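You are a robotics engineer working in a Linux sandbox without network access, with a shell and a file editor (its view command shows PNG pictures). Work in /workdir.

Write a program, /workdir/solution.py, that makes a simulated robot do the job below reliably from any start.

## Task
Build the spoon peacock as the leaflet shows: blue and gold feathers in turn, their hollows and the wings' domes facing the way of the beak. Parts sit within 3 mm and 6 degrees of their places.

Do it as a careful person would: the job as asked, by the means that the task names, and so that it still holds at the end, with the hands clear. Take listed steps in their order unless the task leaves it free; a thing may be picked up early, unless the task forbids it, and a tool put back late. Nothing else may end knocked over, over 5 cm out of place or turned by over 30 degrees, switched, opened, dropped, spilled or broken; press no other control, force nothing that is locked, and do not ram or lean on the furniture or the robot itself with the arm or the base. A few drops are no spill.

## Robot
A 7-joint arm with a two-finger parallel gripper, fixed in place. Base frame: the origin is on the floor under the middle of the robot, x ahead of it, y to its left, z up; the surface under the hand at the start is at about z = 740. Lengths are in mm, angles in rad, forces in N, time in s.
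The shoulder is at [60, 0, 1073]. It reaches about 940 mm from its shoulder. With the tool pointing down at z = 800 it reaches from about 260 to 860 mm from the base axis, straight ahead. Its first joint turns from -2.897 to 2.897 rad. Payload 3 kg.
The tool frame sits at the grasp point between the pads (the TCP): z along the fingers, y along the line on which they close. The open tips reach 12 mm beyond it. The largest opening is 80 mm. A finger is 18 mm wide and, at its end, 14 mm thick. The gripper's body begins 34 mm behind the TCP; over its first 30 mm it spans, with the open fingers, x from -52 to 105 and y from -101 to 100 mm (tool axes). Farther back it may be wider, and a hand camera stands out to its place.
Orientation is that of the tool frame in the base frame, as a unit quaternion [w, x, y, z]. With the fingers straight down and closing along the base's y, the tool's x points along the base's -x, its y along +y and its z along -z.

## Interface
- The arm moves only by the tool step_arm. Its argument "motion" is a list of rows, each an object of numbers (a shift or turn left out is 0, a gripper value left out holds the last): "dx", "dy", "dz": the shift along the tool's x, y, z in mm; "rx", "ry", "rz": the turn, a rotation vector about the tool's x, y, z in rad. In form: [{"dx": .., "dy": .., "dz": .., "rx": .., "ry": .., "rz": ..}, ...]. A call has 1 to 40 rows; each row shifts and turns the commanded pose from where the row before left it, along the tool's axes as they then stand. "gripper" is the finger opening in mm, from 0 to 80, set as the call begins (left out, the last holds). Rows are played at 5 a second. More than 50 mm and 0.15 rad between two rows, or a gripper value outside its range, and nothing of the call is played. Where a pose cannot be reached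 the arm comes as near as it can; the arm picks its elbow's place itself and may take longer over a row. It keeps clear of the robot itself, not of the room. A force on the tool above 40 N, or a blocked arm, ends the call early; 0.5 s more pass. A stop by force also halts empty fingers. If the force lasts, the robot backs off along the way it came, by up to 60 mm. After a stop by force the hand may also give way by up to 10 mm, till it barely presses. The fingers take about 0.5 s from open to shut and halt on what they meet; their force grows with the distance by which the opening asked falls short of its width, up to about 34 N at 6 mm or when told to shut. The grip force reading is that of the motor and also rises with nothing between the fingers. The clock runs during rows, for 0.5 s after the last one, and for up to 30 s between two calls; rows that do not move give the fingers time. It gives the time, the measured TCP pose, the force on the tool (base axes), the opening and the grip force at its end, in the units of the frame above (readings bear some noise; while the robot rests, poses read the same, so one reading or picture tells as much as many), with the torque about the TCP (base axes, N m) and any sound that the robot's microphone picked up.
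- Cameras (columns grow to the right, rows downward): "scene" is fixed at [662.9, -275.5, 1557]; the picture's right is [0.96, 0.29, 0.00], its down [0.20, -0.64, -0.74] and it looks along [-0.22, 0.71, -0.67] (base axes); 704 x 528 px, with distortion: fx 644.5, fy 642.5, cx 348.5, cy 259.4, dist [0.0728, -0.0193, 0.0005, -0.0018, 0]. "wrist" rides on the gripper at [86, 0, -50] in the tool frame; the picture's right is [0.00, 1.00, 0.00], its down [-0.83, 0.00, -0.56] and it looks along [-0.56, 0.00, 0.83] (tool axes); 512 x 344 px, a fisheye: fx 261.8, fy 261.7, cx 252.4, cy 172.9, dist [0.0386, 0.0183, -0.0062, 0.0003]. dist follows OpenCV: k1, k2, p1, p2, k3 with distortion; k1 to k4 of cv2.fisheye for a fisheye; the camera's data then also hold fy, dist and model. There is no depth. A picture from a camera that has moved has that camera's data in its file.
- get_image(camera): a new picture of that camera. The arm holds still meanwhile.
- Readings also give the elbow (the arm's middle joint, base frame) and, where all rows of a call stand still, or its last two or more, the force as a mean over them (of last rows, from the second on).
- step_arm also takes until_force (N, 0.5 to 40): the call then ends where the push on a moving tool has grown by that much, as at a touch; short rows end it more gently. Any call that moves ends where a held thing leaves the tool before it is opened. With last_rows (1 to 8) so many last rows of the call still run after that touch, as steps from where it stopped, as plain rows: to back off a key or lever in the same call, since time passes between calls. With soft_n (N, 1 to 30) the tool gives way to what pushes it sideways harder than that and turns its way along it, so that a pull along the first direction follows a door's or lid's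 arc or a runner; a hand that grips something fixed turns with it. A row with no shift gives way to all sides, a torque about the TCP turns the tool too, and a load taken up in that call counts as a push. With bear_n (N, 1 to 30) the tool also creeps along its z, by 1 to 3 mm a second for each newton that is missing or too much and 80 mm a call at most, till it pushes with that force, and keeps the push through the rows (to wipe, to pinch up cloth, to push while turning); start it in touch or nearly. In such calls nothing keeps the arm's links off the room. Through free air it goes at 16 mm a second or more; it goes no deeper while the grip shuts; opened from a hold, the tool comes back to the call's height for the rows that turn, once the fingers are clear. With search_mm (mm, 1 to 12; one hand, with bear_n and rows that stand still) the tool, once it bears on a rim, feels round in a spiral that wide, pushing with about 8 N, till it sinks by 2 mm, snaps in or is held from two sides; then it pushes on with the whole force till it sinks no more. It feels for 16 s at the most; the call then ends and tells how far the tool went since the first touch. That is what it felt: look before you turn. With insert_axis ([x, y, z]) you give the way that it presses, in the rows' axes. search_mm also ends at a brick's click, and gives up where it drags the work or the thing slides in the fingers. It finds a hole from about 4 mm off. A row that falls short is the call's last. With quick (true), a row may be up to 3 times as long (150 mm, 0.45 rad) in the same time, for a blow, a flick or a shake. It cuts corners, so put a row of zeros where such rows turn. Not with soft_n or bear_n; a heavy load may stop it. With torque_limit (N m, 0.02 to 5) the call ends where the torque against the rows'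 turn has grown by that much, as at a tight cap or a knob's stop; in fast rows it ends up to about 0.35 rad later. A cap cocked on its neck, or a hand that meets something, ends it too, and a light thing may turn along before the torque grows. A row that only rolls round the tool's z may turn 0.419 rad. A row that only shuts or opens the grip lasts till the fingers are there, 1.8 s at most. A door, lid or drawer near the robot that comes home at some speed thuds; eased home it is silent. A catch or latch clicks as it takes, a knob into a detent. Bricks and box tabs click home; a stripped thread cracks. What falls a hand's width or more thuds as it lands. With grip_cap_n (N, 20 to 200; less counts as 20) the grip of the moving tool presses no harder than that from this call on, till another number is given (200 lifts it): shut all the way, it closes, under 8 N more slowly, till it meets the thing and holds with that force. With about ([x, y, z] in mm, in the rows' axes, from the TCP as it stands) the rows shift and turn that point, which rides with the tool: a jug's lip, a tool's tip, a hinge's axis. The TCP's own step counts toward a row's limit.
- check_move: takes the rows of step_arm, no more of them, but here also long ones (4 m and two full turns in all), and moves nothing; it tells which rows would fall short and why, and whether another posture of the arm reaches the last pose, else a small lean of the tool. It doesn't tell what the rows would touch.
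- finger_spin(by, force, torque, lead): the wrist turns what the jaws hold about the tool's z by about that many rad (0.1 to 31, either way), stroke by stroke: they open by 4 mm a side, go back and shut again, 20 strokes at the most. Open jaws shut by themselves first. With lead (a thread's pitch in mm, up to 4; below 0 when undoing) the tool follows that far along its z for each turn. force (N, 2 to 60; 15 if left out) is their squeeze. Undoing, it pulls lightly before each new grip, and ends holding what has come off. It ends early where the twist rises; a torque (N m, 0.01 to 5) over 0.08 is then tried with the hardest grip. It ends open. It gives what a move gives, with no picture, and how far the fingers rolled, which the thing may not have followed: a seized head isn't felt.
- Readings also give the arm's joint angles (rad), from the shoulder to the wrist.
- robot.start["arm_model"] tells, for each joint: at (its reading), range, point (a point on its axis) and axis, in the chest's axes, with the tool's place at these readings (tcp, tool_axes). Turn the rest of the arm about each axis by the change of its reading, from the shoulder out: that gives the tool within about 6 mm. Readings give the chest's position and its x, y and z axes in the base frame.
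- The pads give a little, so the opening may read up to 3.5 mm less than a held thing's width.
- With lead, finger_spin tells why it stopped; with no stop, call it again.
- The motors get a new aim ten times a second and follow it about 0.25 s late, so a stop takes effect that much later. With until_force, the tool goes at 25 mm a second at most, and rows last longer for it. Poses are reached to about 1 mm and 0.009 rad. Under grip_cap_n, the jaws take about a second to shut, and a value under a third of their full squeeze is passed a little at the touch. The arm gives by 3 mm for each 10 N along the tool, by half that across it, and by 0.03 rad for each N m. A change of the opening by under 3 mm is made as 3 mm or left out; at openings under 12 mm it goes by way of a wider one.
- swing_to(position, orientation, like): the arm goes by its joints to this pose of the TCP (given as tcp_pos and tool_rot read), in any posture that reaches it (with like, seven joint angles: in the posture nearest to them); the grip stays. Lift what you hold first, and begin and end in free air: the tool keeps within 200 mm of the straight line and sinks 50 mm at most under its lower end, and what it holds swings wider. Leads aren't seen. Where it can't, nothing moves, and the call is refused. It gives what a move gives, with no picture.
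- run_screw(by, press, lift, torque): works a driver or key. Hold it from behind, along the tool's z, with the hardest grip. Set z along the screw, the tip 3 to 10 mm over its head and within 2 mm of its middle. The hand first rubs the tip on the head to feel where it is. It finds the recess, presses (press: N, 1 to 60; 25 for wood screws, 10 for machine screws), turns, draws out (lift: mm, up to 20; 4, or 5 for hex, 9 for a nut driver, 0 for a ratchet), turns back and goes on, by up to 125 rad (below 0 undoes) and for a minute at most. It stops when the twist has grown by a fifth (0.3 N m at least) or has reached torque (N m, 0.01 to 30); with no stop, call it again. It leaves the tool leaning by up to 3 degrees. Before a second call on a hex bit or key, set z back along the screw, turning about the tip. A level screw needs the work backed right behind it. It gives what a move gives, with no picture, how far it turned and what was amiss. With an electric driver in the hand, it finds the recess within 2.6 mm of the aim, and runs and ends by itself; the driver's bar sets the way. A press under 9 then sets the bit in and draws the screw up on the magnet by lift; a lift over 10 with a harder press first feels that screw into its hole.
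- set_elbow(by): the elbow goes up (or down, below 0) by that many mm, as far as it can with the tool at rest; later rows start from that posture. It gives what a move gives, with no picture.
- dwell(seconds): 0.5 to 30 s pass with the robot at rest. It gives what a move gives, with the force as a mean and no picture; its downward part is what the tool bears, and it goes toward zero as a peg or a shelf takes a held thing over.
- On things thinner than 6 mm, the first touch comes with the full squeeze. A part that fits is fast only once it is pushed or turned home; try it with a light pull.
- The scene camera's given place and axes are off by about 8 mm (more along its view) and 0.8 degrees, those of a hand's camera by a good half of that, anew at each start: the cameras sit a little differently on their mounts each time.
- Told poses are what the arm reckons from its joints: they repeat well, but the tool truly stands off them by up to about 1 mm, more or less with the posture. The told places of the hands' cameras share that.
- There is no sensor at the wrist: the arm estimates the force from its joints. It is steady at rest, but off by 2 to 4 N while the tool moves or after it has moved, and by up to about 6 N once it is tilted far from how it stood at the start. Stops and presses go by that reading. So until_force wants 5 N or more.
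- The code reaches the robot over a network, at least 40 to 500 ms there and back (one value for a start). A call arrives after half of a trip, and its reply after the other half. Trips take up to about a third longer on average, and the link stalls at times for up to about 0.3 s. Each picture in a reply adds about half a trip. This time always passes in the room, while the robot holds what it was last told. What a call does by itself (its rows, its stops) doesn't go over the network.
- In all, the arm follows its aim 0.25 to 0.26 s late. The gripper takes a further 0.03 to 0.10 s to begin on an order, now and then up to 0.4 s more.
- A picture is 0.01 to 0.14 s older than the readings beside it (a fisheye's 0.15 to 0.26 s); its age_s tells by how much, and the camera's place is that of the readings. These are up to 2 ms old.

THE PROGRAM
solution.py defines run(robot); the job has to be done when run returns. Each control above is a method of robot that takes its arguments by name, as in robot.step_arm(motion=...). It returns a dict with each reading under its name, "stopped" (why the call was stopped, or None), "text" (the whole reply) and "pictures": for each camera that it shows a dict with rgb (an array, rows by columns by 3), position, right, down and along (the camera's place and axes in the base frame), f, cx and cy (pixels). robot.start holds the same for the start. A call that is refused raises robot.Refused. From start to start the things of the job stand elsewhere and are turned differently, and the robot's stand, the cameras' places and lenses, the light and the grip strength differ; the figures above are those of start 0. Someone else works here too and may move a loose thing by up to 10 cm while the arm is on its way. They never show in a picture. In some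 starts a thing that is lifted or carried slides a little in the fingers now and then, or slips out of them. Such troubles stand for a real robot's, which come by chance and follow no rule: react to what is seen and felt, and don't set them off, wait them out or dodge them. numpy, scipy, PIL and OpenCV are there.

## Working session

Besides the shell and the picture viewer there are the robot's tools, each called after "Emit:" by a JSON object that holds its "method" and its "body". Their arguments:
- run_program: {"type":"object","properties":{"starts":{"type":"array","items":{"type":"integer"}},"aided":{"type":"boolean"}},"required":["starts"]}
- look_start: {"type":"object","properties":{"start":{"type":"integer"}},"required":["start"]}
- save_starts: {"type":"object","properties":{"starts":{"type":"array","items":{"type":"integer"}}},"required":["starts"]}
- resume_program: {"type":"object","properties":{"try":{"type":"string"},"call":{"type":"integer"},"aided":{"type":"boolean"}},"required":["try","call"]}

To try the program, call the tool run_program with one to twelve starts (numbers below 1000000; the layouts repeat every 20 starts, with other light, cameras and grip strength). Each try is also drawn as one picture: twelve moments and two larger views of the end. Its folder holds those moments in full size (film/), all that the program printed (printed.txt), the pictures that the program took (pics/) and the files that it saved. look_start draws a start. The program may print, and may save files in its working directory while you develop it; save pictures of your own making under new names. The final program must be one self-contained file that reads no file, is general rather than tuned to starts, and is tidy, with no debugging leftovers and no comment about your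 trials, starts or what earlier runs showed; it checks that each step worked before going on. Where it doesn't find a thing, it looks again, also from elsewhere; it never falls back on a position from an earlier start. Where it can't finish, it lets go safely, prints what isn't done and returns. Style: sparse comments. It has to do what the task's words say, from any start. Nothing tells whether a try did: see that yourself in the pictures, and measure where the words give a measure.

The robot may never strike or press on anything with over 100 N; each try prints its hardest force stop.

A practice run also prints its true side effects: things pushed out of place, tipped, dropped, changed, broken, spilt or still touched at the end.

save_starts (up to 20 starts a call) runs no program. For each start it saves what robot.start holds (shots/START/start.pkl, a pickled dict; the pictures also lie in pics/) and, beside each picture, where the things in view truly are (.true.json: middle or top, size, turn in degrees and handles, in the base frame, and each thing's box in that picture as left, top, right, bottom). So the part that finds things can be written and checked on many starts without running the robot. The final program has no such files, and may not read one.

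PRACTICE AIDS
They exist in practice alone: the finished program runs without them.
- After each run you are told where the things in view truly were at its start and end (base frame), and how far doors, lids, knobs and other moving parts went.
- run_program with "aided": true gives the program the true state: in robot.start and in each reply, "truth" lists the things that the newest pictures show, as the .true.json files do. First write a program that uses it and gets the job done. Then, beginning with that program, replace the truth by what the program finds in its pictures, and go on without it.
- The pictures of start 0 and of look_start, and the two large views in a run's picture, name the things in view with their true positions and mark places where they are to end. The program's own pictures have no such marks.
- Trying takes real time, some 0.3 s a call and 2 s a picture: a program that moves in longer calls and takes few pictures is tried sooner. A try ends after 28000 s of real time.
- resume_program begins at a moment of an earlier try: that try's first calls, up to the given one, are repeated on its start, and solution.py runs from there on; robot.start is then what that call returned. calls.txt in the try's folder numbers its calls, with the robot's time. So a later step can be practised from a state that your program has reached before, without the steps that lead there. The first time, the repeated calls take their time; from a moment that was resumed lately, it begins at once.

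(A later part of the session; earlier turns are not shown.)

```bash
cd /workdir && sed -n 1,520p solution.py
```

```text
"""Builds the spoon peacock.

Lengths are in mm and angles in degrees, except for joint angles and rotation vectors.
Poses are 4x4 matrices. In the frame of every part, z is up and the beak's way is -y.
"""
import itertools
from collections import Counter
from contextlib import suppress

import cv2
import numpy as np
from numpy.linalg import inv
from scipy.spatial import ConvexHull, cKDTree
from scipy.spatial.transform import Rotation

EYE = np.eye(4)


class Trouble(Exception):
    """A step did not work."""


class Moved(Trouble):
    """Something is not where it was last seen."""


class NoWay(Trouble):
    """The arm cannot get to a pose."""


class Slipped(Trouble):
    """What was held has turned in the fingers, or left them."""

    def __init__(self, thing, how):
        super().__init__(f"the {thing.name} {how}")
        self.thing = thing


# ---------------------------------------------------------------- geometry

def unit(v):
    v = np.asarray(v, float)
    return v / np.maximum(np.linalg.norm(v, axis=-1, keepdims=True), 1e-12)


def frame(rotation=EYE[:3, :3], position=(0, 0, 0)):
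    pose = np.eye(4)
    pose[:3, :3], pose[:3, 3] = rotation, position
    return pose


def shift(x=0, y=0, z=0):
    return frame(position=(x, y, z))


def turn(vector):
    return frame(Rotation.from_rotvec(vector).as_matrix())


def rx(angle):
    return turn([np.radians(angle), 0, 0])


def ry(angle):
    return turn([0, np.radians(angle), 0])


def rz(angle):
    return turn([0, 0, np.radians(angle)])


def apply(pose, points):
    return np.asarray(points, float) @ pose[:3, :3].T + pose[:3, 3]


def rotvec(poses):
    return Rotation.from_matrix(poses[..., :3, :3]).as_rotvec()


def twist(x):
    """Pose from a shift and a rotation vector in degrees."""
    return shift(*x[:3]) @ turn(np.radians(x[3:]))


def untwist(pose):
    return np.r_[pose[:3, 3], np.degrees(rotvec(pose))]


def bearing(v):
    return np.degrees(np.arctan2(v[1], v[0]))


def ranked(items, merits, count=6):
    """The best items that have any merit."""
    return [items[k] for k in np.argsort(merits)[::-1][:count] if merits[k] > 0]


def raised(pose, height):
    return shift(z=height) @ pose


def line(a, b, step, angle):
    """Poses from a (left out) to b, at most step and angle apart."""
    d, w = b[:3, 3] - a[:3, 3], rotvec(inv(a) @ b)
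    n = int(np.ceil(max(np.linalg.norm(d) / step, np.degrees(np.linalg.norm(w)) / angle, 1)))
    return [shift(*(d * t)) @ a @ turn(w * t) for t in np.arange(1, n + 1) / n]


def hand(point, yaw, lean=0):
    """Tool pointing down at point, its camera toward yaw and its body leaning toward the camera."""
    return shift(*point) @ rz(yaw) @ ry(lean) @ rx(180)


# ---------------------------------------------------------------- shapes

def box(x, y, z):
    """Corners of a box; a single number is a half width."""
    return np.array(list(itertools.product(*[(-s, s) if np.isscalar(s) else s for s in (x, y, z)])), float)


def lathe(profile, n=20):
    angles = np.arange(n) * 2 * np.pi / n
    return np.array([(r * np.cos(a), r * np.sin(a), z) for r, z in profile for a in angles])


def egg(radii, centre, n=20):
    h = np.linspace(-np.pi / 2, np.pi / 2, n // 2 + 1)
    return lathe(zip(np.cos(h) + 1e-3, np.sin(h)), n) * radii + centre


def rod(a, b, radius, end_radius=None, n=8):
    axis = np.subtract(b, a)
    z = unit(axis)
    x = unit(np.cross(z, [0.3, 0.5, 0.8]))
    profile = [(radius, 0), (end_radius or radius, np.linalg.norm(axis))]
    return apply(frame(np.c_[x, np.cross(z, x), z], a), lathe(profile, n))


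def strap(knots, thickness):
    """Solids along (half width, y, z) knots, with an oval section."""
    knots = np.array(knots, float)
    across = np.cross(unit(np.gradient(knots * (0, 1, 1), axis=0)), (1, 0, 0))
    t = (np.arange(10)[:, None] + 0.5) * np.pi / 5
    rings = [knot * (0, 1, 1) + knot * (1, 0, 0) * np.cos(t) + thickness / 2 * way * np.sin(t)
             for knot, way in zip(knots, across)]
    return [np.vstack(pair) for pair in zip(rings, rings[1:])]


def bowl(width, length, centre, depth):
    """A spoon's bowl, with its dome at y = depth."""
    t = np.arange(28) * 2 * np.pi / 28
    outline = np.c_[width * np.sin(t) * (1 - 0.17 * np.cos(t)), 0 * t, length * np.cos(t)]
    rings = [(1, -0.85 * np.sign(depth))] + [(s, depth * (1 - s ** 2.4)) for s in (1, 0.9, 0.75, 0.55, 0.3, 0.05)]
    return np.vstack([outline * s + (0, y, centre) for s, y in rings])


class Shape:
    """A union of convex solids: its edges serve the eye, its skin the clearance checks."""

    def __init__(self, solids, edge_step=1.5, skin_step=4.0, seams=True):
        self.corners = np.vstack(solids)
        self.faces, edges, skin = [], [], []
        for index, solid in enumerate(solids):
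            hull = ConvexHull(solid)
            planes = hull.equations
            self.faces.append(planes[np.unique(planes.round(4), axis=0, return_index=True)[1]])
            for face, (triangle, neighbours) in enumerate(zip(hull.simplices, hull.neighbors)):
                skin.append(self.fill(solid[triangle], skin_step))
                for k, other in enumerate(neighbours):
                    if other > face and planes[face, :3] @ planes[other, :3] < 0.99999:
                        a, b = solid[np.delete(triangle, k)]
                        length = np.linalg.norm(b - a)
                        n = max(1, round(length / edge_step))
                        edges += [np.r_[a + (b - a) * (i + 0.5) / n, unit(b - a), planes[face, :3],
                                        planes[other, :3], length / n, index] for i in range(n)]
        edges = np.array(edges)
        for index, planes in enumerate(self.faces):
            outside = (edges[:, :3] @ planes[:, :3].T + planes[:, 3]).max(1) > (-0.02 if seams else 0.02)
            edges = edges[outside | (edges[:, 13] == index)]
        self.points, self.tangents, self.left, self.right = np.split(edges[:, :12], 4, axis=1)
        self.lengths, self.owner = edges[:, 12], edges[:, 13]
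        self.crease = (self.left * self.right).sum(1) < 0.6
        at_tip = np.abs(self.points / (4.1, 1.1, 2.1)).max(1) < 1
        self.lengths = self.lengths * np.where(at_tip, 4, 1)  # The tip of a tang counts more.
        skin = np.vstack([self.corners] + skin)
        self.skin = skin[np.unique((skin / skin_step).round(), axis=0, return_index=True)[1]]
        self.middle = self.skin.mean(0)
        self.balls = [(s.mean(0), np.linalg.norm(s - s.mean(0), axis=1).max()) for s in solids]

    @staticmethod
    def fill(triangle, step):
        n = int(np.linalg.norm(triangle - np.roll(triangle, 1, 0), axis=1).max() / step) + 1
        i, j = np.triu_indices(n + 1)
        return np.c_[i, j - i, n - j] / n @ triangle

    def hides(self, points, eye, owner=None):
        hidden = np.zeros(len(points), bool)
        sight = unit(points - eye)
        for index, (planes, (centre, radius)) in enumerate(zip(self.faces, self.balls)):
            near = (sight @ (centre - eye)) ** 2 > (centre - eye) @ (centre - eye) - radius ** 2
            near = np.flatnonzero(near if owner is None else near & (owner != index))
            if not len(near):
                continue
            a = points[near] @ planes[:, :3].T + planes[:, 3] + 0.05
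            b = planes[:, :3] @ eye + planes[:, 3] + 0.05
            t = a / np.where(a == b, 1e-9, a - b)
            hidden[near] |= np.where(b < a, t, 0).max(1).clip(0) < np.where(b > a, t, 1).min(1).clip(None, 1)
        return hidden

    def outline(self, eye):
        """Indices of the edge points that show from eye."""
        sight = unit(eye - self.points)
        a, b = (self.left * sight).sum(1), (self.right * sight).sum(1)
        shown = np.flatnonzero(((a > 0) != (b > 0)) | (self.crease & (a > 0.1) & (b > 0.1)))
        return shown[~self.hides(self.points[shown], eye, self.owner[shown])]


def make_shapes():
    def tang(length):
        return np.vstack([box(2.6, 0.5, (0, 0.1)), box(4, 1, (2, length))])

    def socket(pose, length):
        return apply(pose, box(6.3, 3.45, (-length, 0)))

    fan_rim = [(54.6 * np.sin(a), y, 54.6 * np.cos(a))
               for a in np.radians(np.arange(-63, 64, 18)) for y in (-3.85, 3.85)]
    spine = np.c_[np.linspace(3.5, 3, 11), (0.2, -1.7, -2.6, -2.4, -0.3, 2.3, 3.9, 4.4, 4.2, 2.1, -2.3),
                  (20, 25, 29, 33, 39, 46, 52, 57, 62, 68, 76)]
    pins = [lathe([(3, 28), (3, 79), (2, 80)]) + (x, -16, 0) for x in (-12, 12)]
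    pegs = [lathe([(3, 20), (3, 30)], 8) + (x, 50, 0) for x in (-77, -53)]
    return {
        "leaflet": Shape([apply(rx(60), box(210, (0, 297), (-1, 0))), box(210, (0, 150), (0, 1))], 12, 14),
        "block": Shape([box(105, 100, (0, 20)), box((40, 50), (65, 75), (20, 50))] + pegs, 5, 9),
        "rack": Shape([box(100, 65, (0, 20))], 5, 9),
        "plinth": Shape([box(69.55, 54.55, (0, 27.6)), box(5, (33, 43), (28, 68))] + pins, 2.5, 6),
        "fan": Shape([np.array(fan_rim + [(0, -3.85, -4.8), (0, 3.85, -4.8)]), box(7.3, 7.3, (-28, 2.4))]),
        "feather": Shape([np.vstack([tang(20), box(2.35, 1, (90, 91))]), bowl(14, 23.8, 112, 6.1)]),
        "tang": Shape([tang(18)], 0.5),
        "tube": Shape([lathe([(5.85, 0), (5.85, 34)])]),
        "body": Shape([egg((23, 34.8, 18), (0, 0, 36.2), 28), socket(shift(0, -21.9, 70), 24)]
                      + [socket(shift(28.3 * s, 12.1, 62.5) @ ry(45 * s), 24) for s in (-1, 1)]
                      + [lathe([(5.5, 0), (5.5, 25)]) + (x, 0, 0) for x in (-12, 12)]),
        "wing": Shape([tang(25), bowl(18.1, 29, 53, -8.1)]),
        "neck": Shape([tang(21), egg((8.3, 10.6, 7.4), (0, -5.5, 81.4)), socket(shift(0, -4, 102), 17),
                       rod((0, -13, 80.4), (0, -29.4, 79.1), 3.2, 0.3)] + strap(spine, 1.9), seams=False),
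        "crest": Shape([tang(28)] + [s for x, z in ((-11, 46), (0, 48), (11, 46))
                                     for s in (egg(2.5, (x, 0, z), 10), rod((x / 5, 0, 27), (x, 0, z), 1.1))], 1.0, 3),
    }


def lowest(shape, pose):
    return apply(pose, shape.corners)[:, 2].min()


class Thing:
    """A shape whose pose is kept relative to what carries it."""

    def __init__(self, name, shape, parent=None, local=EYE):
        self.name, self.shape, self.parent, self.local = name, shape, parent, local

    @property
    def pose(self):
        return self.local if self.parent is None else self.parent.pose @ self.local

    @pose.setter
    def pose(self, pose):
        self.local = pose if self.parent is None else inv(self.parent.pose) @ pose

    def rest_on(self, parent):
        pose, self.parent = self.pose, parent
        self.pose = pose

    def stack(self):
        """This thing and those that bear it, from the lowest up."""
        return (self.parent.stack() if isinstance(self.parent, Thing) else []) + [self]

    def rides(self, other):
        return any(other in (thing, thing.parent) for thing in self.stack())


# ---------------------------------------------------------------- arm

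BOARDS = ("block", "rack", "plinth")
SHUT = 0.3


def hand_boxes(opening):
    """Lower and upper corners of boxes round the hand, in the tool frame."""
    h = opening / 2
    boxes = [((-20, -103, -64), (20, 103, -34)), ((-31, -104, -122), (31, 104, -64)),
             ((-53, -18, -81), (-20, 18, -41)), ((75, -16, -84), (114, 16, -41)), ((20, -8, -104), (90, 8, -62)),
             ((-47, -92, -160), (47, 47, -105))]
    for near, far, low, high in ((h, h + 14.5, -8, 12), (h + 4, h + 20, -15, -8), (h + 10, h + 27, -34, -15)):
        boxes += [((-9.5, near, low), (9.5, far, high)), ((-9.5, -far, low), (9.5, -near, high))]
    return np.array(boxes, float)


class Chain:
    """Kinematics of the arm, for many postures at once."""

    def __init__(self, start):
        model, chest = start["arm_model"], np.array(start["chest position"])
        self.zero = np.array(model["at"])
        self.low, self.high = np.array(model["range"]).T
        self.points, self.axes = np.array(model["point"]) + chest, unit(model["axis"])
        axes = Rotation.from_matrix(np.array(model["tool_axes"]).T).as_matrix()
        self.tool = frame(axes, np.array(model["tcp"]) + chest)

    def forward(self, q):
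        pose = np.tile(EYE, (len(q), 1, 1))
        axes, points = [], []
        for angle, axis, point in zip((q - self.zero).T, self.axes, self.points):
            axes.append(pose[:, :3, :3] @ axis)
            points.append(pose[:, :3, :3] @ point + pose[:, :3, 3])
            cross = np.cross(np.eye(3), axis)
            step = np.tile(EYE, (len(q), 1, 1))
            step[:, :3, :3] += np.sin(angle)[:, None, None] * cross + (1 - np.cos(angle))[:, None, None] * cross @ cross
            step[:, :3, 3] = point - step[:, :3, :3] @ point
            pose = pose @ step
        return pose @ self.tool, np.stack(axes, 1), np.stack(points, 1)

    def balls(self, q):
        """Centres and radii of balls round the forearm and the wrist."""
        pose, axes, points = self.forward(q)
        centres = [points[:, 5] + side * axes[:, 5] - back * axes[:, 4]
                   for side, back in ((0, 0), (80, 0), (95, 80), (65, 160), (0, 220), (0, 300))]
        centres += [pose[:, :3, 3] - back * pose[:, :3, 2] for back in (185, 235)]
        return np.dstack([np.stack(centres, 1), np.tile((62, 60, 48, 55, 68, 70, 62, 60), (len(q), 1))])

    def step(self, q, goals, wish):
        """The least step of the joints toward the goals, and how far off these were."""
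        pose, axes, points = self.forward(q)
        error = np.c_[(goals - pose)[:, :3, 3] / 300, rotvec(goals[:, :3, :3] @ pose[:, :3, :3].transpose(0, 2, 1))]
        jac = np.concatenate([np.cross(axes, pose[:, None, :3, 3] - points) / 300, axes], 2)
        inverse = jac @ np.linalg.inv(jac.transpose(0, 2, 1) @ jac + 1e-3 * np.eye(6))
        step = wish + (inverse @ (error[..., None] - jac.transpose(0, 2, 1) @ wish[..., None]))[..., 0]
        step /= np.maximum(1, np.abs(step).max(1, keepdims=True) / 0.4)
        return np.clip(q + step, self.low, self.high), np.linalg.norm(error, axis=1)

    def strain(self, q):
        return (2 * q - self.low - self.high) / (self.high - self.low)

    def room(self, q):
        return np.minimum(np.minimum(q - self.low, self.high - q).min(1), q[:, 3] - 0.5)

    def solve(self, goals, seeds):
        """Elbow-up postures near the seeds, and how much room each leaves (below 0: out of reach)."""
        q = np.array(np.broadcast_to(seeds, (len(goals), 7)))
        for iteration in range(30):
            q, error = self.step(q, goals, -(self.strain(q) ** 9 + 0.5 * q * np.eye(7)[2]) * (iteration < 24))
        room = np.min([self.room(q), 2 * np.hypot(q[:, 5], q[:, 4] / 8), 1.4 - np.abs(q[:, 2])], axis=0)
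        return q, np.where(error < 0.004, room, -1)

    def follow(self, q, poses):
        """The postures that the arm takes along closely spaced poses; None if it would fall short."""
        postures = [np.array([q])]
        for pose in poses:
            q, error = self.step(postures[-1], pose[None], -0.4 * self.strain(postures[-1]) ** 31)
            if error[0] > 0.2:
                return None
            postures.append(q)
        return np.vstack(postures[1:])

    def postures(self, goals):
        """The roomiest posture for each goal."""
        goals = np.tile(goals, (2, 1, 1))
        azimuth = np.arctan2(goals[:, 1, 3], goals[:, 0, 3] - self.points[0, 0])
        roll = (azimuth + np.pi - np.arctan2(goals[:, 1, 0], goals[:, 0, 0])) % (2 * np.pi)
        seeds = np.tile([0, 0.2, 0, 2.0, 0, 0.9, 0], (len(goals), 1))
        seeds[:, 0], seeds[:, 6] = azimuth, roll - np.repeat([0, 2 * np.pi], len(goals) // 2)
        q, room = self.solve(goals, np.clip(seeds, self.low, self.high))
        q, room = q.reshape(2, -1, 7), room.reshape(2, -1)
        best = (np.minimum(room, 0.6) - 0.2 * np.abs(q[..., 2]) * (room > 0)).argmax(0), np.arange(room.shape[1])
        return q[best], room[best]


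class Room:
    """What stands on the table."""

    def __init__(self, table):
        self.table, self.things, self.stakes = table, [], []

    def cloud(self, skip=()):
        clouds = [apply(t.pose, t.shape.skin) for t in self.things if t not in skip]
        return np.vstack(clouds + [np.zeros((1, 3))])

    def outside(self, spots):
        """How far the spots are outside of the stretch of table on which the boards and the leaflet have stood."""
        planes = ConvexHull(np.array(self.stakes)[:, :2]).equations
        return (spots[..., :2] @ planes[:, :2].T + planes[:, 2]).max(-1)

    def ground(self, points):
        """Height of the table or the board under each point."""
        heights = np.full(points.shape[:-1], self.table)
        for board in self.things:
            if board.name in BOARDS:
                size = board.shape.corners[:8].max(0)
                heights[(np.abs(apply(inv(board.pose), points)[..., :2]) < size[:2]).all(-1)] = self.table + size[2]
        return heights

    def settled(self, shape, pose, reach=24):
        """The pose after it has tipped and sunk until its middle lies lowest."""
        tilts = np.radians(np.mgrid[-1:1.01:0.08, -1:1.01:0.08, :1].reshape(3, -1).T * reach)
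        for tilts in (tilts, tilts / 10):
            middle = apply(pose, shape.middle)
            points = apply(pose, np.vstack([shape.corners, shape.skin[::3]]))
            points = (points - middle) @ Rotation.from_rotvec(-tilts).as_matrix() + middle
            lifts = (self.ground(points) - points[..., 2]).max(1)
            best = (lifts + 20 * (tilts ** 2).sum(1)).argmin()
            pose = shift(*middle + (0, 0, lifts[best])) @ turn(tilts[best]) @ shift(*-middle) @ pose
        return pose

    def clearance(self, poses, opening, cloud, balls=None, load=()):
        """Per pose, the least gap from the hand, the forearm and the load to the cloud and the table."""
        boxes = np.array([*hand_boxes(opening), *load])
        middle, half = boxes.mean(1), (boxes[:, 1] - boxes[:, 0]) / 2
        cloud, gaps = np.ascontiguousarray(cloud.T), []

        def within(points, low, high):
            return points[:, ((points > low[:, None]) & (points < high[:, None])).all(0)]

        for k, pose in enumerate(poses):
            gap = (apply(pose, middle)[:, 2] - half @ np.abs(pose[2, :3])).min() - self.table
            near = within(pose[:3, :3].T @ (cloud - pose[:3, 3:]), boxes.min((0, 1)) - 30, boxes.max((0, 1)) + 30)
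            squares = sum(np.maximum(np.abs(near[i] - middle[:, i, None]) - half[:, i, None], 0) ** 2 for i in range(3))
            gap = min(gap, np.sqrt(squares.min(initial=900)))
            if balls is not None:
                centres, radii = balls[k, :, :3], balls[k, :, 3]
                near = within(cloud, centres.min(0) - 100, centres.max(0) + 100)
                reach = np.sqrt(sum((near[i] - centres[:, i, None]) ** 2 for i in range(3)).min(1, initial=1e4))
                gap = min(gap, (np.minimum(reach, centres[:, 2] - self.table) - radii).min())
            gaps.append(gap)
        return np.array(gaps)


class Router:
    """Finds a clear way for the arm: out into the open at both ends, and across by the joints."""

    def __init__(self, arm, goal):
        self.chain, self.room, self.opening = arm.chain, arm.room, arm.opening
        self.cloud, self.load = arm.room.cloud(arm.carried()), arm.load()
        (q_goal,), (spare,) = self.chain.postures([goal])
        if spare < 0.02:
            raise NoWay("a pose is out of reach")
        self.ends, self.postures = np.array([arm.aim, goal]), np.array([arm.reading["joint angles"], q_goal])
        self.gaps = self.clearance(self.ends, self.postures).clip(None, 22)
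        self.spare = min(0.1, self.chain.room(self.postures).min() - 0.04)
        self.random, self.care = np.random.default_rng(int(10 * arm.reading["time"])), 1.0

    def clearance(self, poses, q):
        return self.room.clearance(poses, self.opening, self.cloud, self.chain.balls(q), self.load)

    def clear(self, poses, q):
        """Whether the gaps are wide enough: they have to grow with the distance from the ends."""
        if q is None or self.chain.room(q).min() < min(self.spare, self.spare * self.care):
            return False
        away = np.linalg.norm((poses[:, None] - self.ends)[:, :, :2] * (100, 100, 100, 1), axis=(2, 3))
        wanted = (self.gaps - 0.3 * np.abs(self.gaps) - 0.3 + 0.15 * away).min(1).clip(None, 25)
        wanted = np.minimum(wanted, self.care * wanted)
        return all((self.clearance(poses[k::4], q[k::4]) >= wanted[k::4]).all() for k in range(min(4, len(q))))

    def leave(self, way, q, tidy):
        """Adds a step toward the open to the way; returns the posture there."""
        last = way[-1]
        inward = np.clip(560 - np.hypot(*last[:2, 3]), -40, 40) * unit(last[:3, 3] * (1, 1, 0))
        steps = [shift(*inward) @ raised(last, 35), raised(last, 40), last @ shift(z=-40)] * tidy
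        steps += [shift(*inward / 4) @ raised(last, 15) @ twist(self.random.normal(size=6) * np.repeat([28, 7], 3))
                  for _ in range(10)]
        for step in steps:
            poses = np.array(line(last, step, 10, 3))
            postures = self.chain.follow(q, poses)
            if self.clear(poses, postures):
                way.append(step)
                return postures[-1]
        return q

    def find(self):
        """The poses of the way, closely spaced."""
        for attempt, self.care in enumerate((1, 1, 0.6, 0.6, 0.6, 0.3, 0.3, 0.3, 0.3, 0.3)):
            ways, tips = [[end] for end in self.ends], self.postures.copy()
            for count in range(12):
                heights = [way[-1][2, 3] for way in ways]
                n = int(np.abs(tips[1] - tips[0]).max() / 0.03) + 2
                across = self.chain.forward(np.linspace(*tips, n))[0]
                across[:, 2, 3] = np.maximum(across[:, 2, 3], np.linspace(*heights, n))
                out, back = ([pose for a, b in zip(way, way[1:]) for pose in line(a, b, 10, 3)]
                             for way in (ways[0], ways[1][::-1]))
                poses = np.array([*across[1:-1], ways[1][-1], *back])
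                if self.clear(poses, self.chain.follow(tips[0], poses)):
                    return out + list(poses)
                for side in (0, 1):
                    if heights[side] < min(heights) + 20 + 15 * count:
                        tips[side] = self.leave(ways[side], tips[side], count >= attempt % 4)
        raise NoWay("no clear way was found")


class Arm:
    """Moves the tool, and keeps track of the commanded pose."""

    def __init__(self, robot, room):
        self.robot, self.room, self.chain = robot, room, Chain(robot.start)
        self.reading = robot.start
        self.aim = self.pose
        self.held, self.width = None, 0.0

    @property
    def pose(self):
        w, x, y, z = self.reading["tool_rot"]
        return frame(Rotation.from_quat([x, y, z, w]).as_matrix(), self.reading["tcp_pos"])

    @property
    def opening(self):
        return self.reading["opening"]

    @property
    def force(self):
        return np.array(self.reading["force"])

    def play(self, poses, **options):
        """Goes through the poses, a row each. Returns whether the last one was reached."""
```

Emit:
{"method": "run_program", "body": {"starts": [400,401,402,403,404,405,406,407,408,409,410,411]}}

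```text
start 400: the program ran to its end; ended at 1020 s after 531 calls; force stops 0; side effects: none; picture: runs/037_start400/film.png
truly, at the start (base frame, mm): peacock plinth middle [395.0, 388.0, 780.0], turned -53.0 degrees; tail fan middle [695.0, 269.0, 803.0], turned -45.0 degrees; blue feather middle [201.0, 720.0, 812.0], turned -41.0 degrees; gold feather middle [167.0, 643.0, 812.0], turned -41.0 degrees; blue feather middle [239.0, 687.0, 812.0], turned -41.0 degrees; gold feather middle [205.0, 610.0, 812.0], turned -41.0 degrees; blue feather middle [276.0, 654.0, 812.0], turned -41.0 degrees; gold feather middle [243.0, 577.0, 812.0], turned -41.0 degrees; blue feather middle [314.0, 621.0, 812.0], turned -41.0 degrees; leg tube middle [631.0, 242.0, 777.0], turned -45.0 degrees; leg tube middle [666.0, 206.0, 777.0], turned -45.0 degrees; peacock body middle [604.0, 334.0, 795.0], turned -45.0 degrees; wing middle [507.0, 253.0, 785.0], turned -45.0 degrees; wing middle [546.0, 214.0, 785.0], turned -45.0 degrees; peacock neck middle [812.0, 304.0, 747.0], turned 104.0 degrees; crest middle [584.0, 181.0, 769.0], turned -45.0 degrees
truly, at the end (base frame, mm): peacock plinth middle [376.0, 430.0, 780.0], turned -65.0 degrees; tail fan middle [411.0, 446.0, 821.0], turned -65.0 degrees; blue feather middle [377.0, 524.0, 865.0], turned -65.0 degrees; gold feather middle [387.0, 504.0, 888.0], turned -65.0 degrees; blue feather middle [448.0, 370.0, 865.0], turned -65.0 degrees; gold feather middle [440.0, 390.0, 888.0], turned -65.0 degrees; blue feather middle [399.0, 479.0, 904.0], turned -65.0 degrees; gold feather middle [416.0, 448.0, 910.0], turned -65.0 degrees; blue feather middle [428.0, 415.0, 904.0], turned -65.0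 degrees; leg tube middle [367.0, 412.0, 785.0], turned -65.0 degrees; peacock body middle [361.0, 423.0, 837.0], turned -65.0 degrees; wing middle [346.0, 468.0, 880.0], turned -68.0 degrees; wing middle [386.0, 382.0, 880.0], turned -63.0 degrees; peacock neck middle [327.0, 407.0, 904.0], turned -65.0 degrees; crest middle [329.0, 409.0, 969.0], turned -65.0 degrees
The peacock is built.

start 401: the program ran to its end; ended at 1538 s after 819 calls; force stops 0; side effects: none; picture: runs/037_start401/film.png
truly, at the start (base frame, mm): peacock plinth middle [571.0, -95.0, 780.0], turned 28.0 degrees; tail fan middle [598.0, -373.0, 803.0], turned -88.0 degrees; blue feather middle [498.0, 217.0, 812.0], turned -60.0 degrees; gold feather middle [441.0, 156.0, 812.0], turned -60.0 degrees; blue feather middle [523.0, 174.0, 812.0], turned -60.0 degrees; gold feather middle [466.0, 112.0, 812.0], turned -60.0 degrees; blue feather middle [548.0, 131.0, 812.0], turned -60.0 degrees; gold feather middle [491.0, 69.0, 812.0], turned -60.0 degrees; blue feather middle [573.0, 87.0, 812.0], turned -60.0 degrees; leg tube middle [533.0, -350.0, 777.0], turned -88.0 degrees; leg tube middle [534.0, -400.0, 777.0], turned -88.0 degrees; peacock body middle [575.0, -264.0, 795.0], turned -88.0 degrees; wing middle [450.0, -258.0, 785.0], turned -88.0 degrees; wing middle [451.0, -313.0, 785.0], turned -88.0 degrees; peacock neck middle [361.0, -124.0, 747.0], turned 123.0 degrees; crest middle [457.0, -363.0, 769.0], turned -88.0 degrees
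truly, at the end (base frame, mm): peacock plinth middle [550.0, -72.0, 780.0], turned -91.0 degrees; tail fan middle [588.0, -73.0, 821.0], turned -91.0 degrees; blue feather middle [592.0, 11.0, 865.0], turned -91.0 degrees; gold feather middle [595.0, -11.0, 888.0], turned -91.0 degrees; blue feather middle [588.0, -158.0, 865.0], turned -92.0 degrees; gold feather middle [592.0, -136.0, 888.0], turned -92.0 degrees; blue feather middle [595.0, -38.0, 904.0], turned -91.0 degrees; gold feather middle [594.0, -73.0, 910.0], turned -91.0 degrees; blue feather middle [593.0, -108.0, 904.0], turned -91.0 degrees; leg tube middle [534.0, -60.0, 785.0], turned -90.0 degrees; leg tube middle [534.0, -84.0, 785.0], turned -93.0 degrees; peacock body middle [533.0, -72.0, 837.0], turned -91.0 degrees; wing middle [540.0, -24.0, 880.0], turned -94.0 degrees; wing middle [537.0, -119.0, 880.0], turned -89.0 degrees; peacock neck middle [495.0, -71.0, 904.0], turned -91.0 degrees; crest middle [498.0, -71.0, 969.0], turned -91.0 degrees
the plinth is not where it was
the blue feather slipped out of the fingers
the blue feather lies out of the hand's reach
the blue feather lies out of the hand's reach
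the blue feather lies out of the hand's reach
the blue feather is not where it was put
the neck slipped out of the fingers
The peacock is built.

start 402: the program ran to its end; ended at 920 s after 529 calls; force stops 0; side effects: none; picture: runs/037_start402/film.png
truly, at the start (base frame, mm): peacock plinth middle [586.0, 64.0, 780.0], turned -98.0 degrees; tail fan middle [568.0, -289.0, 803.0], turned -104.0 degrees; blue feather middle [661.0, 331.0, 812.0], turned -105.0 degrees; gold feather middle [577.0, 327.0, 812.0], turned -105.0 degrees; blue feather middle [648.0, 283.0, 812.0], turned -105.0 degrees; gold feather middle [564.0, 279.0, 812.0], turned -105.0 degrees; blue feather middle [636.0, 235.0, 812.0], turned -105.0 degrees; gold feather middle [552.0, 231.0, 812.0], turned -105.0 degrees; blue feather middle [623.0, 186.0, 812.0], turned -105.0 degrees; leg tube middle [511.0, -248.0, 777.0], turned -104.0 degrees; leg tube middle [499.0, -297.0, 777.0], turned -104.0 degrees; peacock body middle [576.0, -177.0, 795.0], turned -104.0 degrees; wing middle [457.0, -136.0, 785.0], turned -104.0 degrees; wing middle [443.0, -190.0, 785.0], turned -104.0 degrees; peacock neck middle [353.0, 14.0, 747.0], turned -83.0 degrees; crest middle [435.0, -239.0, 769.0], turned -104.0 degrees
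truly, at the end (base frame, mm): peacock plinth middle [588.0, 45.0, 780.0], turned -62.0 degrees; tail fan middle [622.0, 63.0, 821.0], turned -62.0 degrees; blue feather middle [584.0, 138.0, 865.0], turned -62.0 degrees; gold feather middle [595.0, 120.0, 889.0], turned -62.0 degrees; blue feather middle [664.0, -11.0, 865.0], turned -62.0 degrees; gold feather middle [653.0, 8.0, 888.0], turned -62.0 degrees; blue feather middle [607.0, 95.0, 904.0], turned -62.0 degrees; gold feather middle [624.0, 64.0, 910.0], turned -62.0 degrees; blue feather middle [640.0, 33.0, 904.0], turned -62.0 degrees; leg tube middle [568.0, 48.0, 785.0], turned -60.0 degrees; leg tube middle [580.0, 27.0, 785.0], turned -62.0 degrees; peacock body middle [574.0, 37.0, 837.0], turned -62.0 degrees; wing middle [556.0, 82.0, 880.0], turned -64.0 degrees; wing middle [601.0, -2.0, 880.0], turned -60.0 degrees; peacock neck middle [540.0, 19.0, 904.0], turned -62.0 degrees; crest middle [543.0, 21.0, 969.0], turned -62.0 degrees
no clear way was found
The peacock is built.

start 403: the program ran to its end; ended at 889 s after 538 calls; force stops 0; side effects: none; picture: runs/037_start403/film.png
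truly, at the start (base frame, mm): peacock plinth middle [539.0, 323.0, 780.0], turned 156.0 degrees; tail fan middle [776.0, 90.0, 803.0], turned -48.0 degrees; blue feather middle [416.0, 631.0, 812.0], turned -72.0 degrees; gold feather middle [348.0, 582.0, 812.0], turned -72.0 degrees; blue feather middle [431.0, 583.0, 812.0], turned -72.0 degrees; gold feather middle [363.0, 535.0, 812.0], turned -72.0 degrees; blue feather middle [447.0, 535.0, 812.0], turned -72.0 degrees; gold feather middle [378.0, 487.0, 812.0], turned -72.0 degrees; blue feather middle [462.0, 488.0, 812.0], turned -72.0 degrees; leg tube middle [711.0, 64.0, 777.0], turned -48.0 degrees; leg tube middle [744.0, 27.0, 777.0], turned -48.0 degrees; peacock body middle [687.0, 158.0, 795.0], turned -48.0 degrees; wing middle [587.0, 81.0, 785.0], turned -48.0 degrees; wing middle [624.0, 40.0, 785.0], turned -48.0 degrees; peacock neck middle [699.0, 308.0, 747.0], turned 174.0 degrees; crest middle [662.0, 6.0, 769.0], turned -48.0 degrees
truly, at the end (base frame, mm): peacock plinth middle [540.0, 323.0, 780.0], turned -51.0 degrees; tail fan middle [570.0, 347.0, 821.0], turned -51.0 degrees; blue feather middle [518.0, 415.0, 865.0], turned -52.0 degrees; gold feather middle [532.0, 398.0, 888.0], turned -51.0 degrees; blue feather middle [624.0, 282.0, 865.0], turned -51.0 degrees; gold feather middle [610.0, 299.0, 888.0], turned -51.0 degrees; blue feather middle [550.0, 376.0, 904.0], turned -51.0 degrees; gold feather middle [574.0, 350.0, 910.0], turned -51.0 degrees; blue feather middle [593.0, 321.0, 904.0], turned -51.0 degrees; leg tube middle [520.0, 323.0, 785.0], turned -51.0 degrees; leg tube middle [535.0, 304.0, 785.0], turned -50.0 degrees; peacock body middle [527.0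, 313.0, 837.0], turned -51.0 degrees; wing middle [502.0, 354.0, 881.0], turned -53.0 degrees; wing middle [561.0, 279.0, 880.0], turned -49.0 degrees; peacock neck middle [497.0, 289.0, 904.0], turned -51.0 degrees; crest middle [500.0, 292.0, 969.0], turned -52.0 degrees
The peacock is built.

start 404: the program ran to its end; ended at 1038 s after 526 calls; force stops 0; side effects: none; picture: runs/037_start404/film.png
truly, at the start (base frame, mm): peacock plinth middle [421.0, 546.0, 780.0], turned 17.0 degrees; tail fan middle [678.0, 270.0, 803.0], turned -51.0 degrees; blue feather middle [158.0, 559.0, 812.0], turned -32.0 degrees; gold feather middle [137.0, 478.0, 812.0], turned -32.0 degrees; blue feather middle [201.0, 533.0, 812.0], turned -32.0 degrees; gold feather middle [180.0, 452.0, 812.0], turned -32.0 degrees; blue feather middle [243.0, 507.0, 812.0], turned -32.0 degrees; gold feather middle [223.0, 426.0, 812.0], turned -32.0 degrees; blue feather middle [286.0, 481.0, 812.0], turned -32.0 degrees; leg tube middle [612.0, 248.0, 777.0], turned -51.0 degrees; leg tube middle [643.0, 209.0, 777.0], turned -51.0 degrees; peacock body middle [593.0, 342.0, 795.0], turned -51.0 degrees; wing middle [489.0, 271.0, 785.0], turned -51.0 degrees; wing middle [524.0, 228.0, 785.0], turned -51.0 degrees; peacock neck middle [336.0, 366.0, 747.0], turned -173.0 degrees; crest middle [559.0, 193.0, 769.0], turned -51.0 degrees
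truly, at the end (base frame, mm): peacock plinth middle [421.0, 547.0, 780.0], turned -29.0 degrees; tail fan middle [440.0, 580.0, 821.0], turned -29.0 degrees; blue feather middle [367.0, 624.0, 865.0], turned -29.0 degrees; gold feather middle [387.0, 614.0, 888.0], turned -29.0 degrees; blue feather middle [515.0, 541.0, 865.0], turned -30.0 degrees; gold feather middle [497.0, 552.0, 888.0], turned -29.0 degrees; blue feather middle [411.0, 600.0, 904.0], turned -29.0 degrees; gold feather middle [444.0, 585.0, 910.0], turned -29.0 degrees; blue feather middle [472.0, 567.0, 904.0], turned -29.0 degrees; leg tube middle [403.0, 539.0, 785.0], turned -29.0 degrees; leg tube middle [424.0, 527.0, 785.0], turned -28.0 degrees; peacock body middle [413.0, 532.0, 837.0], turned -29.0 degrees; wing middle [374.0, 560.0, 880.0], turned -31.0 degrees; wing middle [458.0, 514.0, 880.0], turned -27.0 degrees; peacock neck middle [395.0, 499.0, 904.0], turned -29.0 degrees; crest middle [398.0, 502.0, 969.0], turned -29.0 degrees
The peacock is built.

start 405: the program ran to its end; ended at 913 s after 528 calls; force stops 1, the hardest at 40 N; side effects: none; picture: runs/037_start405/film.png
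truly, at the start (base frame, mm): peacock plinth middle [583.0, -132.0, 780.0], turned 140.0 degrees; tail fan middle [587.0, -429.0, 803.0], turned -69.0 degrees; blue feather middle [517.0, 216.0, 812.0], turned -65.0 degrees; gold feather middle [455.0, 160.0, 812.0], turned -65.0 degrees; blue feather middle [538.0, 171.0, 812.0], turned -65.0 degrees; gold feather middle [476.0, 114.0, 812.0], turned -65.0 degrees; blue feather middle [559.0, 125.0, 812.0], turned -65.0 degrees; gold feather middle [497.0, 69.0, 812.0], turned -65.0 degrees; blue feather middle [580.0, 80.0, 812.0], turned -65.0 degrees; leg tube middle [517.0, -429.0, 777.0], turned -69.0 degrees; leg tube middle [535.0, -476.0, 777.0], turned -69.0 degrees; peacock body middle [529.0, -333.0, 795.0], turned -69.0 degrees; wing middle [409.0, -369.0, 785.0], turned -69.0 degrees; wing middle [428.0, -420.0, 785.0], turned -69.0 degrees; peacock neck middle [410.0, -222.0, 747.0], turned -60.0 degrees; crest middle [450.0, -465.0, 769.0], turned -69.0 degrees
truly, at the end (base frame, mm): peacock plinth middle [583.0, -132.0, 780.0], turned -111.0 degrees; tail fan middle [619.0, -146.0, 821.0], turned -111.0 degrees; blue feather middle [652.0, -67.0, 865.0], turned -111.0 degrees; gold feather middle [645.0, -88.0, 888.0], turned -111.0 degrees; blue feather middle [591.0, -226.0, 865.0], turned -111.0 degrees; gold feather middle [600.0, -206.0, 888.0], turned -111.0 degrees; blue feather middle [635.0, -114.0, 904.0], turned -111.0 degrees; gold feather middle [623.0, -148.0, 910.0], turned -111.0 degrees; blue feather middle [609.0, -179.0, 904.0], turned -111.0 degrees; leg tube middle [564.0, -138.0, 785.0], turned -111.0 degrees; peacock body middle [568.0, -126.0, 837.0], turned -111.0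 degrees; wing middle [590.0, -84.0, 880.0], turned -112.0 degrees; wing middle [557.0, -173.0, 880.0], turned -109.0 degrees; peacock neck middle [533.0, -113.0, 904.0], turned -111.0 degrees; crest middle [536.0, -115.0, 969.0], turned -111.0 degrees
The peacock is built.

start 406: the program ran to its end; ended at 862 s after 490 calls; force stops 0; side effects: none; picture: runs/037_start406/film.png
truly, at the start (base frame, mm): peacock plinth middle [507.0, 480.0, 780.0], turned 86.0 degrees; tail fan middle [728.0, 308.0, 803.0], turned -22.0 degrees; blue feather middle [195.0, 538.0, 812.0], turned -39.0 degrees; gold feather middle [164.0, 460.0, 812.0], turned -39.0 degrees; blue feather middle [234.0, 506.0, 812.0], turned -39.0 degrees; gold feather middle [203.0, 428.0, 812.0], turned -39.0 degrees; blue feather middle [273.0, 475.0, 812.0], turned -39.0 degrees; gold feather middle [242.0, 397.0, 812.0], turned -39.0 degrees; blue feather middle [312.0, 443.0, 812.0], turned -39.0 degrees; leg tube middle [680.0, 257.0, 777.0], turned -22.0 degrees; leg tube middle [727.0, 239.0, 777.0], turned -22.0 degrees; peacock body middle [618.0, 330.0, 795.0], turned -22.0 degrees; wing middle [562.0, 218.0, 785.0], turned -22.0 degrees; wing middle [614.0, 197.0, 785.0], turned -22.0 degrees; peacock neck middle [388.0, 144.0, 747.0], turned 47.0 degrees; crest middle [662.0, 183.0, 769.0], turned -22.0 degrees
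truly, at the end (base frame, mm): peacock plinth middle [506.0, 480.0, 780.0], turned -55.0 degrees; tail fan middle [538.0, 502.0, 821.0], turned -55.0 degrees; blue feather middle [492.0, 572.0, 866.0], turned -55.0 degrees; gold feather middle [505.0, 554.0, 889.0], turned -55.0 degrees; blue feather middle [589.0, 433.0, 864.0], turned -55.0 degrees; gold feather middle [577.0, 451.0, 888.0], turned -55.0 degrees; blue feather middle [521.0, 531.0, 904.0], turned -55.0 degrees; gold feather middle [543.0, 504.0, 910.0], turned -55.0 degrees; blue feather middle [561.0, 474.0, 903.0], turned -55.0 degrees; leg tube middle [486.0, 481.0, 785.0], turned -55.0 degrees; leg tube middle [501.0, 461.0, 785.0], turned -55.0 degrees; peacock body middle [493.0, 470.0, 837.0], turned -55.0 degrees; wing middle [470.0, 512.0, 880.0], turned -57.0 degrees; wing middle [525.0, 435.0, 880.0], turned -53.0 degrees; peacock neck middle [462.0, 448.0, 904.0], turned -55.0 degrees; crest middle [464.0, 450.0, 969.0], turned -55.0 degrees
the blue feather seems to have slid in the fingers
The peacock is built.

start 407: the program ran to its end; ended at 1038 s after 515 calls; force stops 1, the hardest at 44 N; side effects: none; picture: runs/037_start407/film.png
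truly, at the start (base frame, mm): peacock plinth middle [604.0, 356.0, 780.0], turned -69.0 degrees; tail fan middle [885.0, 270.0, 803.0], turned -28.0 degrees; blue feather middle [380.0, 667.0, 812.0], turned -36.0 degrees; gold feather middle [353.0, 588.0, 812.0], turned -36.0 degrees; blue feather middle [420.0, 638.0, 812.0], turned -36.0 degrees; gold feather middle [394.0, 559.0, 812.0], turned -36.0 degrees; blue feather middle [461.0, 609.0, 812.0], turned -36.0 degrees; gold feather middle [434.0, 529.0, 812.0], turned -36.0 degrees; blue feather middle [501.0, 580.0, 812.0], turned -36.0 degrees; leg tube middle [833.0, 225.0, 777.0], turned -28.0 degrees; leg tube middle [877.0, 201.0, 777.0], turned -28.0 degrees; peacock body middle [779.0, 304.0, 795.0], turned -28.0 degrees; wing middle [711.0, 198.0, 785.0], turned -28.0 degrees; wing middle [760.0, 172.0, 785.0], turned -28.0 degrees; peacock neck middle [594.0, 186.0, 747.0], turned -129.0 degrees; crest middle [806.0, 153.0, 769.0], turned -28.0 degrees
truly, at the end (base frame, mm): peacock plinth middle [567.0, 357.0, 780.0], turned -66.0 degrees; tail fan middle [602.0, 373.0, 821.0], turned -66.0 degrees; blue feather middle [570.0, 451.0, 865.0], turned -65.0 degrees; gold feather middle [580.0, 432.0, 888.0], turned -66.0 degrees; blue feather middle [639.0, 296.0, 865.0], turned -67.0 degrees; gold feather middle [631.0, 317.0, 888.0], turned -66.0 degrees; blue feather middle [591.0, 406.0, 904.0], turned -66.0 degrees; gold feather middle [608.0, 375.0, 910.0], turned -66.0 degrees; blue feather middle [619.0, 342.0, 904.0], turned -66.0 degrees; leg tube middle [548.0, 362.0, 785.0], turned -70.0 degrees; leg tube middle [557.0, 340.0, 785.0], turned -67.0 degrees; peacock body middle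 [552.0, 351.0, 837.0], turned -66.0 degrees; wing middle [538.0, 397.0, 881.0], turned -68.0 degrees; wing middle [576.0, 309.0, 880.0], turned -64.0 degrees; peacock neck middle [517.0, 335.0, 904.0], turned -66.0 degrees; crest middle [520.0, 336.0, 969.0], turned -66.0 degrees
The peacock is built.

start 408: the program ran to its end; ended at 852 s after 511 calls; force stops 0; side effects: none; picture: runs/037_start408/film.png
truly, at the start (base frame, mm): peacock plinth middle [598.0, 406.0, 780.0], turned -108.0 degrees; tail fan middle [810.0, 235.0, 803.0], turned -53.0 degrees; blue feather middle [397.0, 607.0, 812.0], turned -73.0 degrees; gold feather middle [327.0, 560.0, 812.0], turned -73.0 degrees; blue feather middle [411.0, 559.0, 812.0], turned -73.0 degrees; gold feather middle [342.0, 512.0, 812.0], turned -73.0 degrees; blue feather middle [426.0, 512.0, 812.0], turned -73.0 degrees; gold feather middle [357.0, 464.0, 812.0], turned -73.0 degrees; blue feather middle [440.0, 464.0, 812.0], turned -73.0 degrees; leg tube middle [743.0, 215.0, 777.0], turned -53.0 degrees; leg tube middle [773.0, 176.0, 777.0], turned -53.0 degrees; peacock body middle [728.0, 310.0, 795.0], turned -53.0 degrees; wing middle [622.0, 243.0, 785.0], turned -53.0 degrees; wing middle [655.0, 199.0, 785.0], turned -53.0 degrees; peacock neck middle [533.0, 100.0, 747.0], turned -72.0 degrees; crest middle [689.0, 162.0, 769.0], turned -53.0 degrees
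truly, at the end (base frame, mm): peacock plinth middle [598.0, 426.0, 780.0], turned -47.0 degrees; tail fan middle [626.0, 452.0, 821.0], turned -46.0 degrees; blue feather middle [569.0, 514.0, 865.0], turned -47.0 degrees; gold feather middle [584.0, 499.0, 888.0], turned -47.0 degrees; blue feather middle [686.0, 392.0, 865.0], turned -46.0 degrees; gold feather middle [671.0, 408.0, 888.0], turned -46.0 degrees; blue feather middle [603.0, 479.0, 904.0], turned -46.0 degrees; gold feather middle [630.0, 455.0, 910.0], turned -46.0 degrees; blue feather middle [651.0, 428.0, 904.0], turned -46.0 degrees; leg tube middle [578.0, 423.0, 785.0], turned -46.0 degrees; leg tube middle [594.0, 406.0, 785.0], turned -45.0 degrees; peacock body middle [586.0, 414.0, 837.0], turned -47.0 degrees; wing middle [557.0, 453.0, 880.0], turned -49.0 degrees; wing middle [623.0, 384.0, 880.0], turned -45.0 degrees; peacock neck middle [558.0, 388.0, 904.0], turned -47.0 degrees; crest middle [562.0, 391.0, 969.0], turned -47.0 degrees
The peacock is built.

start 409: the program ran to its end; ended at 1589 s after 759 calls; force stops 0; side effects: none; picture: runs/037_start409/film.png
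truly, at the start (base frame, mm): peacock plinth middle [625.0, 107.0, 780.0], turned -109.0 degrees; tail fan middle [562.0, -430.0, 803.0], turned -98.0 degrees; blue feather middle [402.0, 163.0, 812.0], turned -53.0 degrees; gold feather middle [353.0, 95.0, 812.0], turned -53.0 degrees; blue feather middle [432.0, 123.0, 812.0], turned -53.0 degrees; gold feather middle [383.0, 55.0, 812.0], turned -53.0 degrees; blue feather middle [462.0, 83.0, 812.0], turned -53.0 degrees; gold feather middle [413.0, 15.0, 812.0], turned -53.0 degrees; blue feather middle [492.0, 43.0, 812.0], turned -53.0 degrees; leg tube middle [501.0, -396.0, 777.0], turned -98.0 degrees; leg tube middle [494.0, -446.0, 777.0], turned -98.0 degrees; peacock body middle [557.0, -318.0, 795.0], turned -98.0 degrees; wing middle [434.0, -291.0, 785.0], turned -98.0 degrees; wing middle [426.0, -346.0, 785.0], turned -98.0 degrees; peacock neck middle [339.0, -436.0, 747.0], turned -145.0 degrees; crest middle [424.0, -396.0, 769.0], turned -98.0 degrees
truly, at the end (base frame, mm): peacock plinth middle [632.0, 100.0, 780.0], turned -92.0 degrees; tail fan middle [670.0, 98.0, 821.0], turned -92.0 degrees; blue feather middle [667.0, 12.0, 865.0], turned -92.0 degrees; gold feather middle [669.0, 35.0, 888.0], turned -92.0 degrees; blue feather middle [674.0, 183.0, 865.0], turned -93.0 degrees; gold feather middle [674.0, 161.0, 888.0], turned -92.0 degrees; blue feather middle [671.0, 63.0, 904.0], turned -92.0 degrees; gold feather middle [675.0, 101.0, 910.0], turned -92.0 degrees; blue feather middle [673.0, 133.0, 904.0], turned -92.0 degrees; leg tube middle [616.0, 113.0, 785.0], turned -92.0 degrees; leg tube middle [615.0, 89.0, 785.0], turned -92.0 degrees; peacock body middle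 [616.0, 101.0, 837.0], turned -92.0 degrees; wing middle [434.0, -291.0, 785.0], turned -98.0 degrees; wing middle [634.0, -2.0, 759.0], turned 21.0 degrees; peacock neck middle [339.0, -436.0, 747.0], turned -146.0 degrees; crest middle [424.0, -396.0, 769.0], turned -98.0 degrees
the wing is not where it was put
the wing slipped out of the fingers
the wing was not found
the wing was not found
the wing was not found
the wing was not found
the wing was not found
Not in place: wing, wing, neck, crest

start 410: the program ran to its end; ended at 919 s after 513 calls; force stops 0; side effects: none; picture: runs/037_start410/film.png
truly, at the start (base frame, mm): peacock plinth middle [307.0, 387.0, 780.0], turned -109.0 degrees; tail fan middle [538.0, 209.0, 803.0], turned -46.0 degrees; blue feather middle [217.0, 711.0, 812.0], turned -52.0 degrees; gold feather middle [170.0, 642.0, 812.0], turned -52.0 degrees; blue feather middle [248.0, 672.0, 812.0], turned -52.0 degrees; gold feather middle [201.0, 603.0, 812.0], turned -52.0 degrees; blue feather middle [279.0, 633.0, 812.0], turned -52.0 degrees; gold feather middle [232.0, 563.0, 812.0], turned -52.0 degrees; blue feather middle [310.0, 593.0, 812.0], turned -52.0 degrees; leg tube middle [474.0, 181.0, 777.0], turned -46.0 degrees; leg tube middle [509.0, 145.0, 777.0], turned -46.0 degrees; peacock body middle [447.0, 273.0, 795.0], turned -46.0 degrees; wing middle [350.0, 193.0, 785.0], turned -46.0 degrees; wing middle [389.0, 153.0, 785.0], turned -46.0 degrees; peacock neck middle [716.0, 202.0, 747.0], turned 154.0 degrees; crest middle [427.0, 121.0, 769.0], turned -46.0 degrees
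truly, at the end (base frame, mm): peacock plinth middle [349.0, 429.0, 780.0], turned -47.0 degrees; tail fan middle [377.0, 455.0, 821.0], turned -47.0 degrees; blue feather middle [321.0, 519.0, 865.0], turned -47.0 degrees; gold feather middle [336.0, 503.0, 888.0], turned -47.0 degrees; blue feather middle [436.0, 394.0, 865.0], turned -47.0 degrees; gold feather middle [421.0, 410.0, 888.0], turned -47.0 degrees; blue feather middle [354.0, 482.0, 904.0], turned -47.0 degrees; gold feather middle [381.0, 459.0, 910.0], turned -47.0 degrees; blue feather middle [402.0, 431.0, 904.0], turned -47.0 degrees; leg tube middle [329.0, 427.0, 785.0], turned -46.0 degrees; leg tube middle [345.0, 409.0, 785.0], turned -48.0 degrees; peacock body middle [336.0, 417.0, 837.0], turned -47.0 degrees; wing middle [308.0, 456.0, 880.0], turned -49.0 degrees; wing middle [373.0, 386.0, 880.0], turned -45.0 degrees; peacock neck middle [309.0, 392.0, 904.0], turned -47.0 degrees; crest middle [311.0, 395.0, 969.0], turned -47.0 degrees
The peacock is built.

start 411: the program ran to its end; ended at 856 s after 512 calls; force stops 1, the hardest at 41 N; side effects: none; picture: runs/037_start411/film.png
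truly, at the start (base frame, mm): peacock plinth middle [484.0, 347.0, 780.0], turned -139.0 degrees; tail fan middle [635.0, 140.0, 803.0], turned -45.0 degrees; blue feather middle [337.0, 624.0, 812.0], turned -67.0 degrees; gold feather middle [273.0, 570.0, 812.0], turned -67.0 degrees; blue feather middle [356.0, 578.0, 812.0], turned -67.0 degrees; gold feather middle [293.0, 524.0, 812.0], turned -67.0 degrees; blue feather middle [376.0, 532.0, 812.0], turned -67.0 degrees; gold feather middle [312.0, 478.0, 812.0], turned -67.0 degrees; blue feather middle [396.0, 486.0, 812.0], turned -67.0 degrees; leg tube middle [571.0, 112.0, 777.0], turned -45.0 degrees; leg tube middle [606.0, 76.0, 777.0], turned -45.0 degrees; peacock body middle [543.0, 204.0, 795.0], turned -45.0 degrees; wing middle [447.0, 123.0, 785.0], turned -45.0 degrees; wing middle [486.0, 84.0, 785.0], turned -45.0 degrees; peacock neck middle [682.0, 23.0, 747.0], turned 177.0 degrees; crest middle [524.0, 51.0, 769.0], turned -45.0 degrees
truly, at the end (base frame, mm): peacock plinth middle [486.0, 348.0, 780.0], turned -62.0 degrees; tail fan middle [519.0, 366.0, 821.0], turned -62.0 degrees; blue feather middle [481.0, 442.0, 865.0], turned -63.0 degrees; gold feather middle [492.0, 423.0, 888.0], turned -63.0 degrees; blue feather middle [560.0, 292.0, 865.0], turned -61.0 degrees; gold feather middle [549.0, 311.0, 888.0], turned -62.0 degrees; blue feather middle [504.0, 398.0, 904.0], turned -63.0 degrees; gold feather middle [519.0, 370.0, 910.0], turned -62.0 degrees; blue feather middle [536.0, 336.0, 904.0], turned -62.0 degrees; leg tube middle [477.0, 330.0, 785.0], turned -62.0 degrees; peacock body middle [471.0, 341.0, 837.0], turned -62.0 degrees; wing middle [453.0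, 385.0, 880.0], turned -64.0 degrees; wing middle [498.0, 301.0, 880.0], turned -60.0 degrees; peacock neck middle [438.0, 323.0, 904.0], turned -62.0 degrees; crest middle [440.0, 323.0, 969.0], turned -62.0 degrees; parts block middle [554.0, 122.0, 765.0], turned -45.0 degrees
The peacock is built.
```

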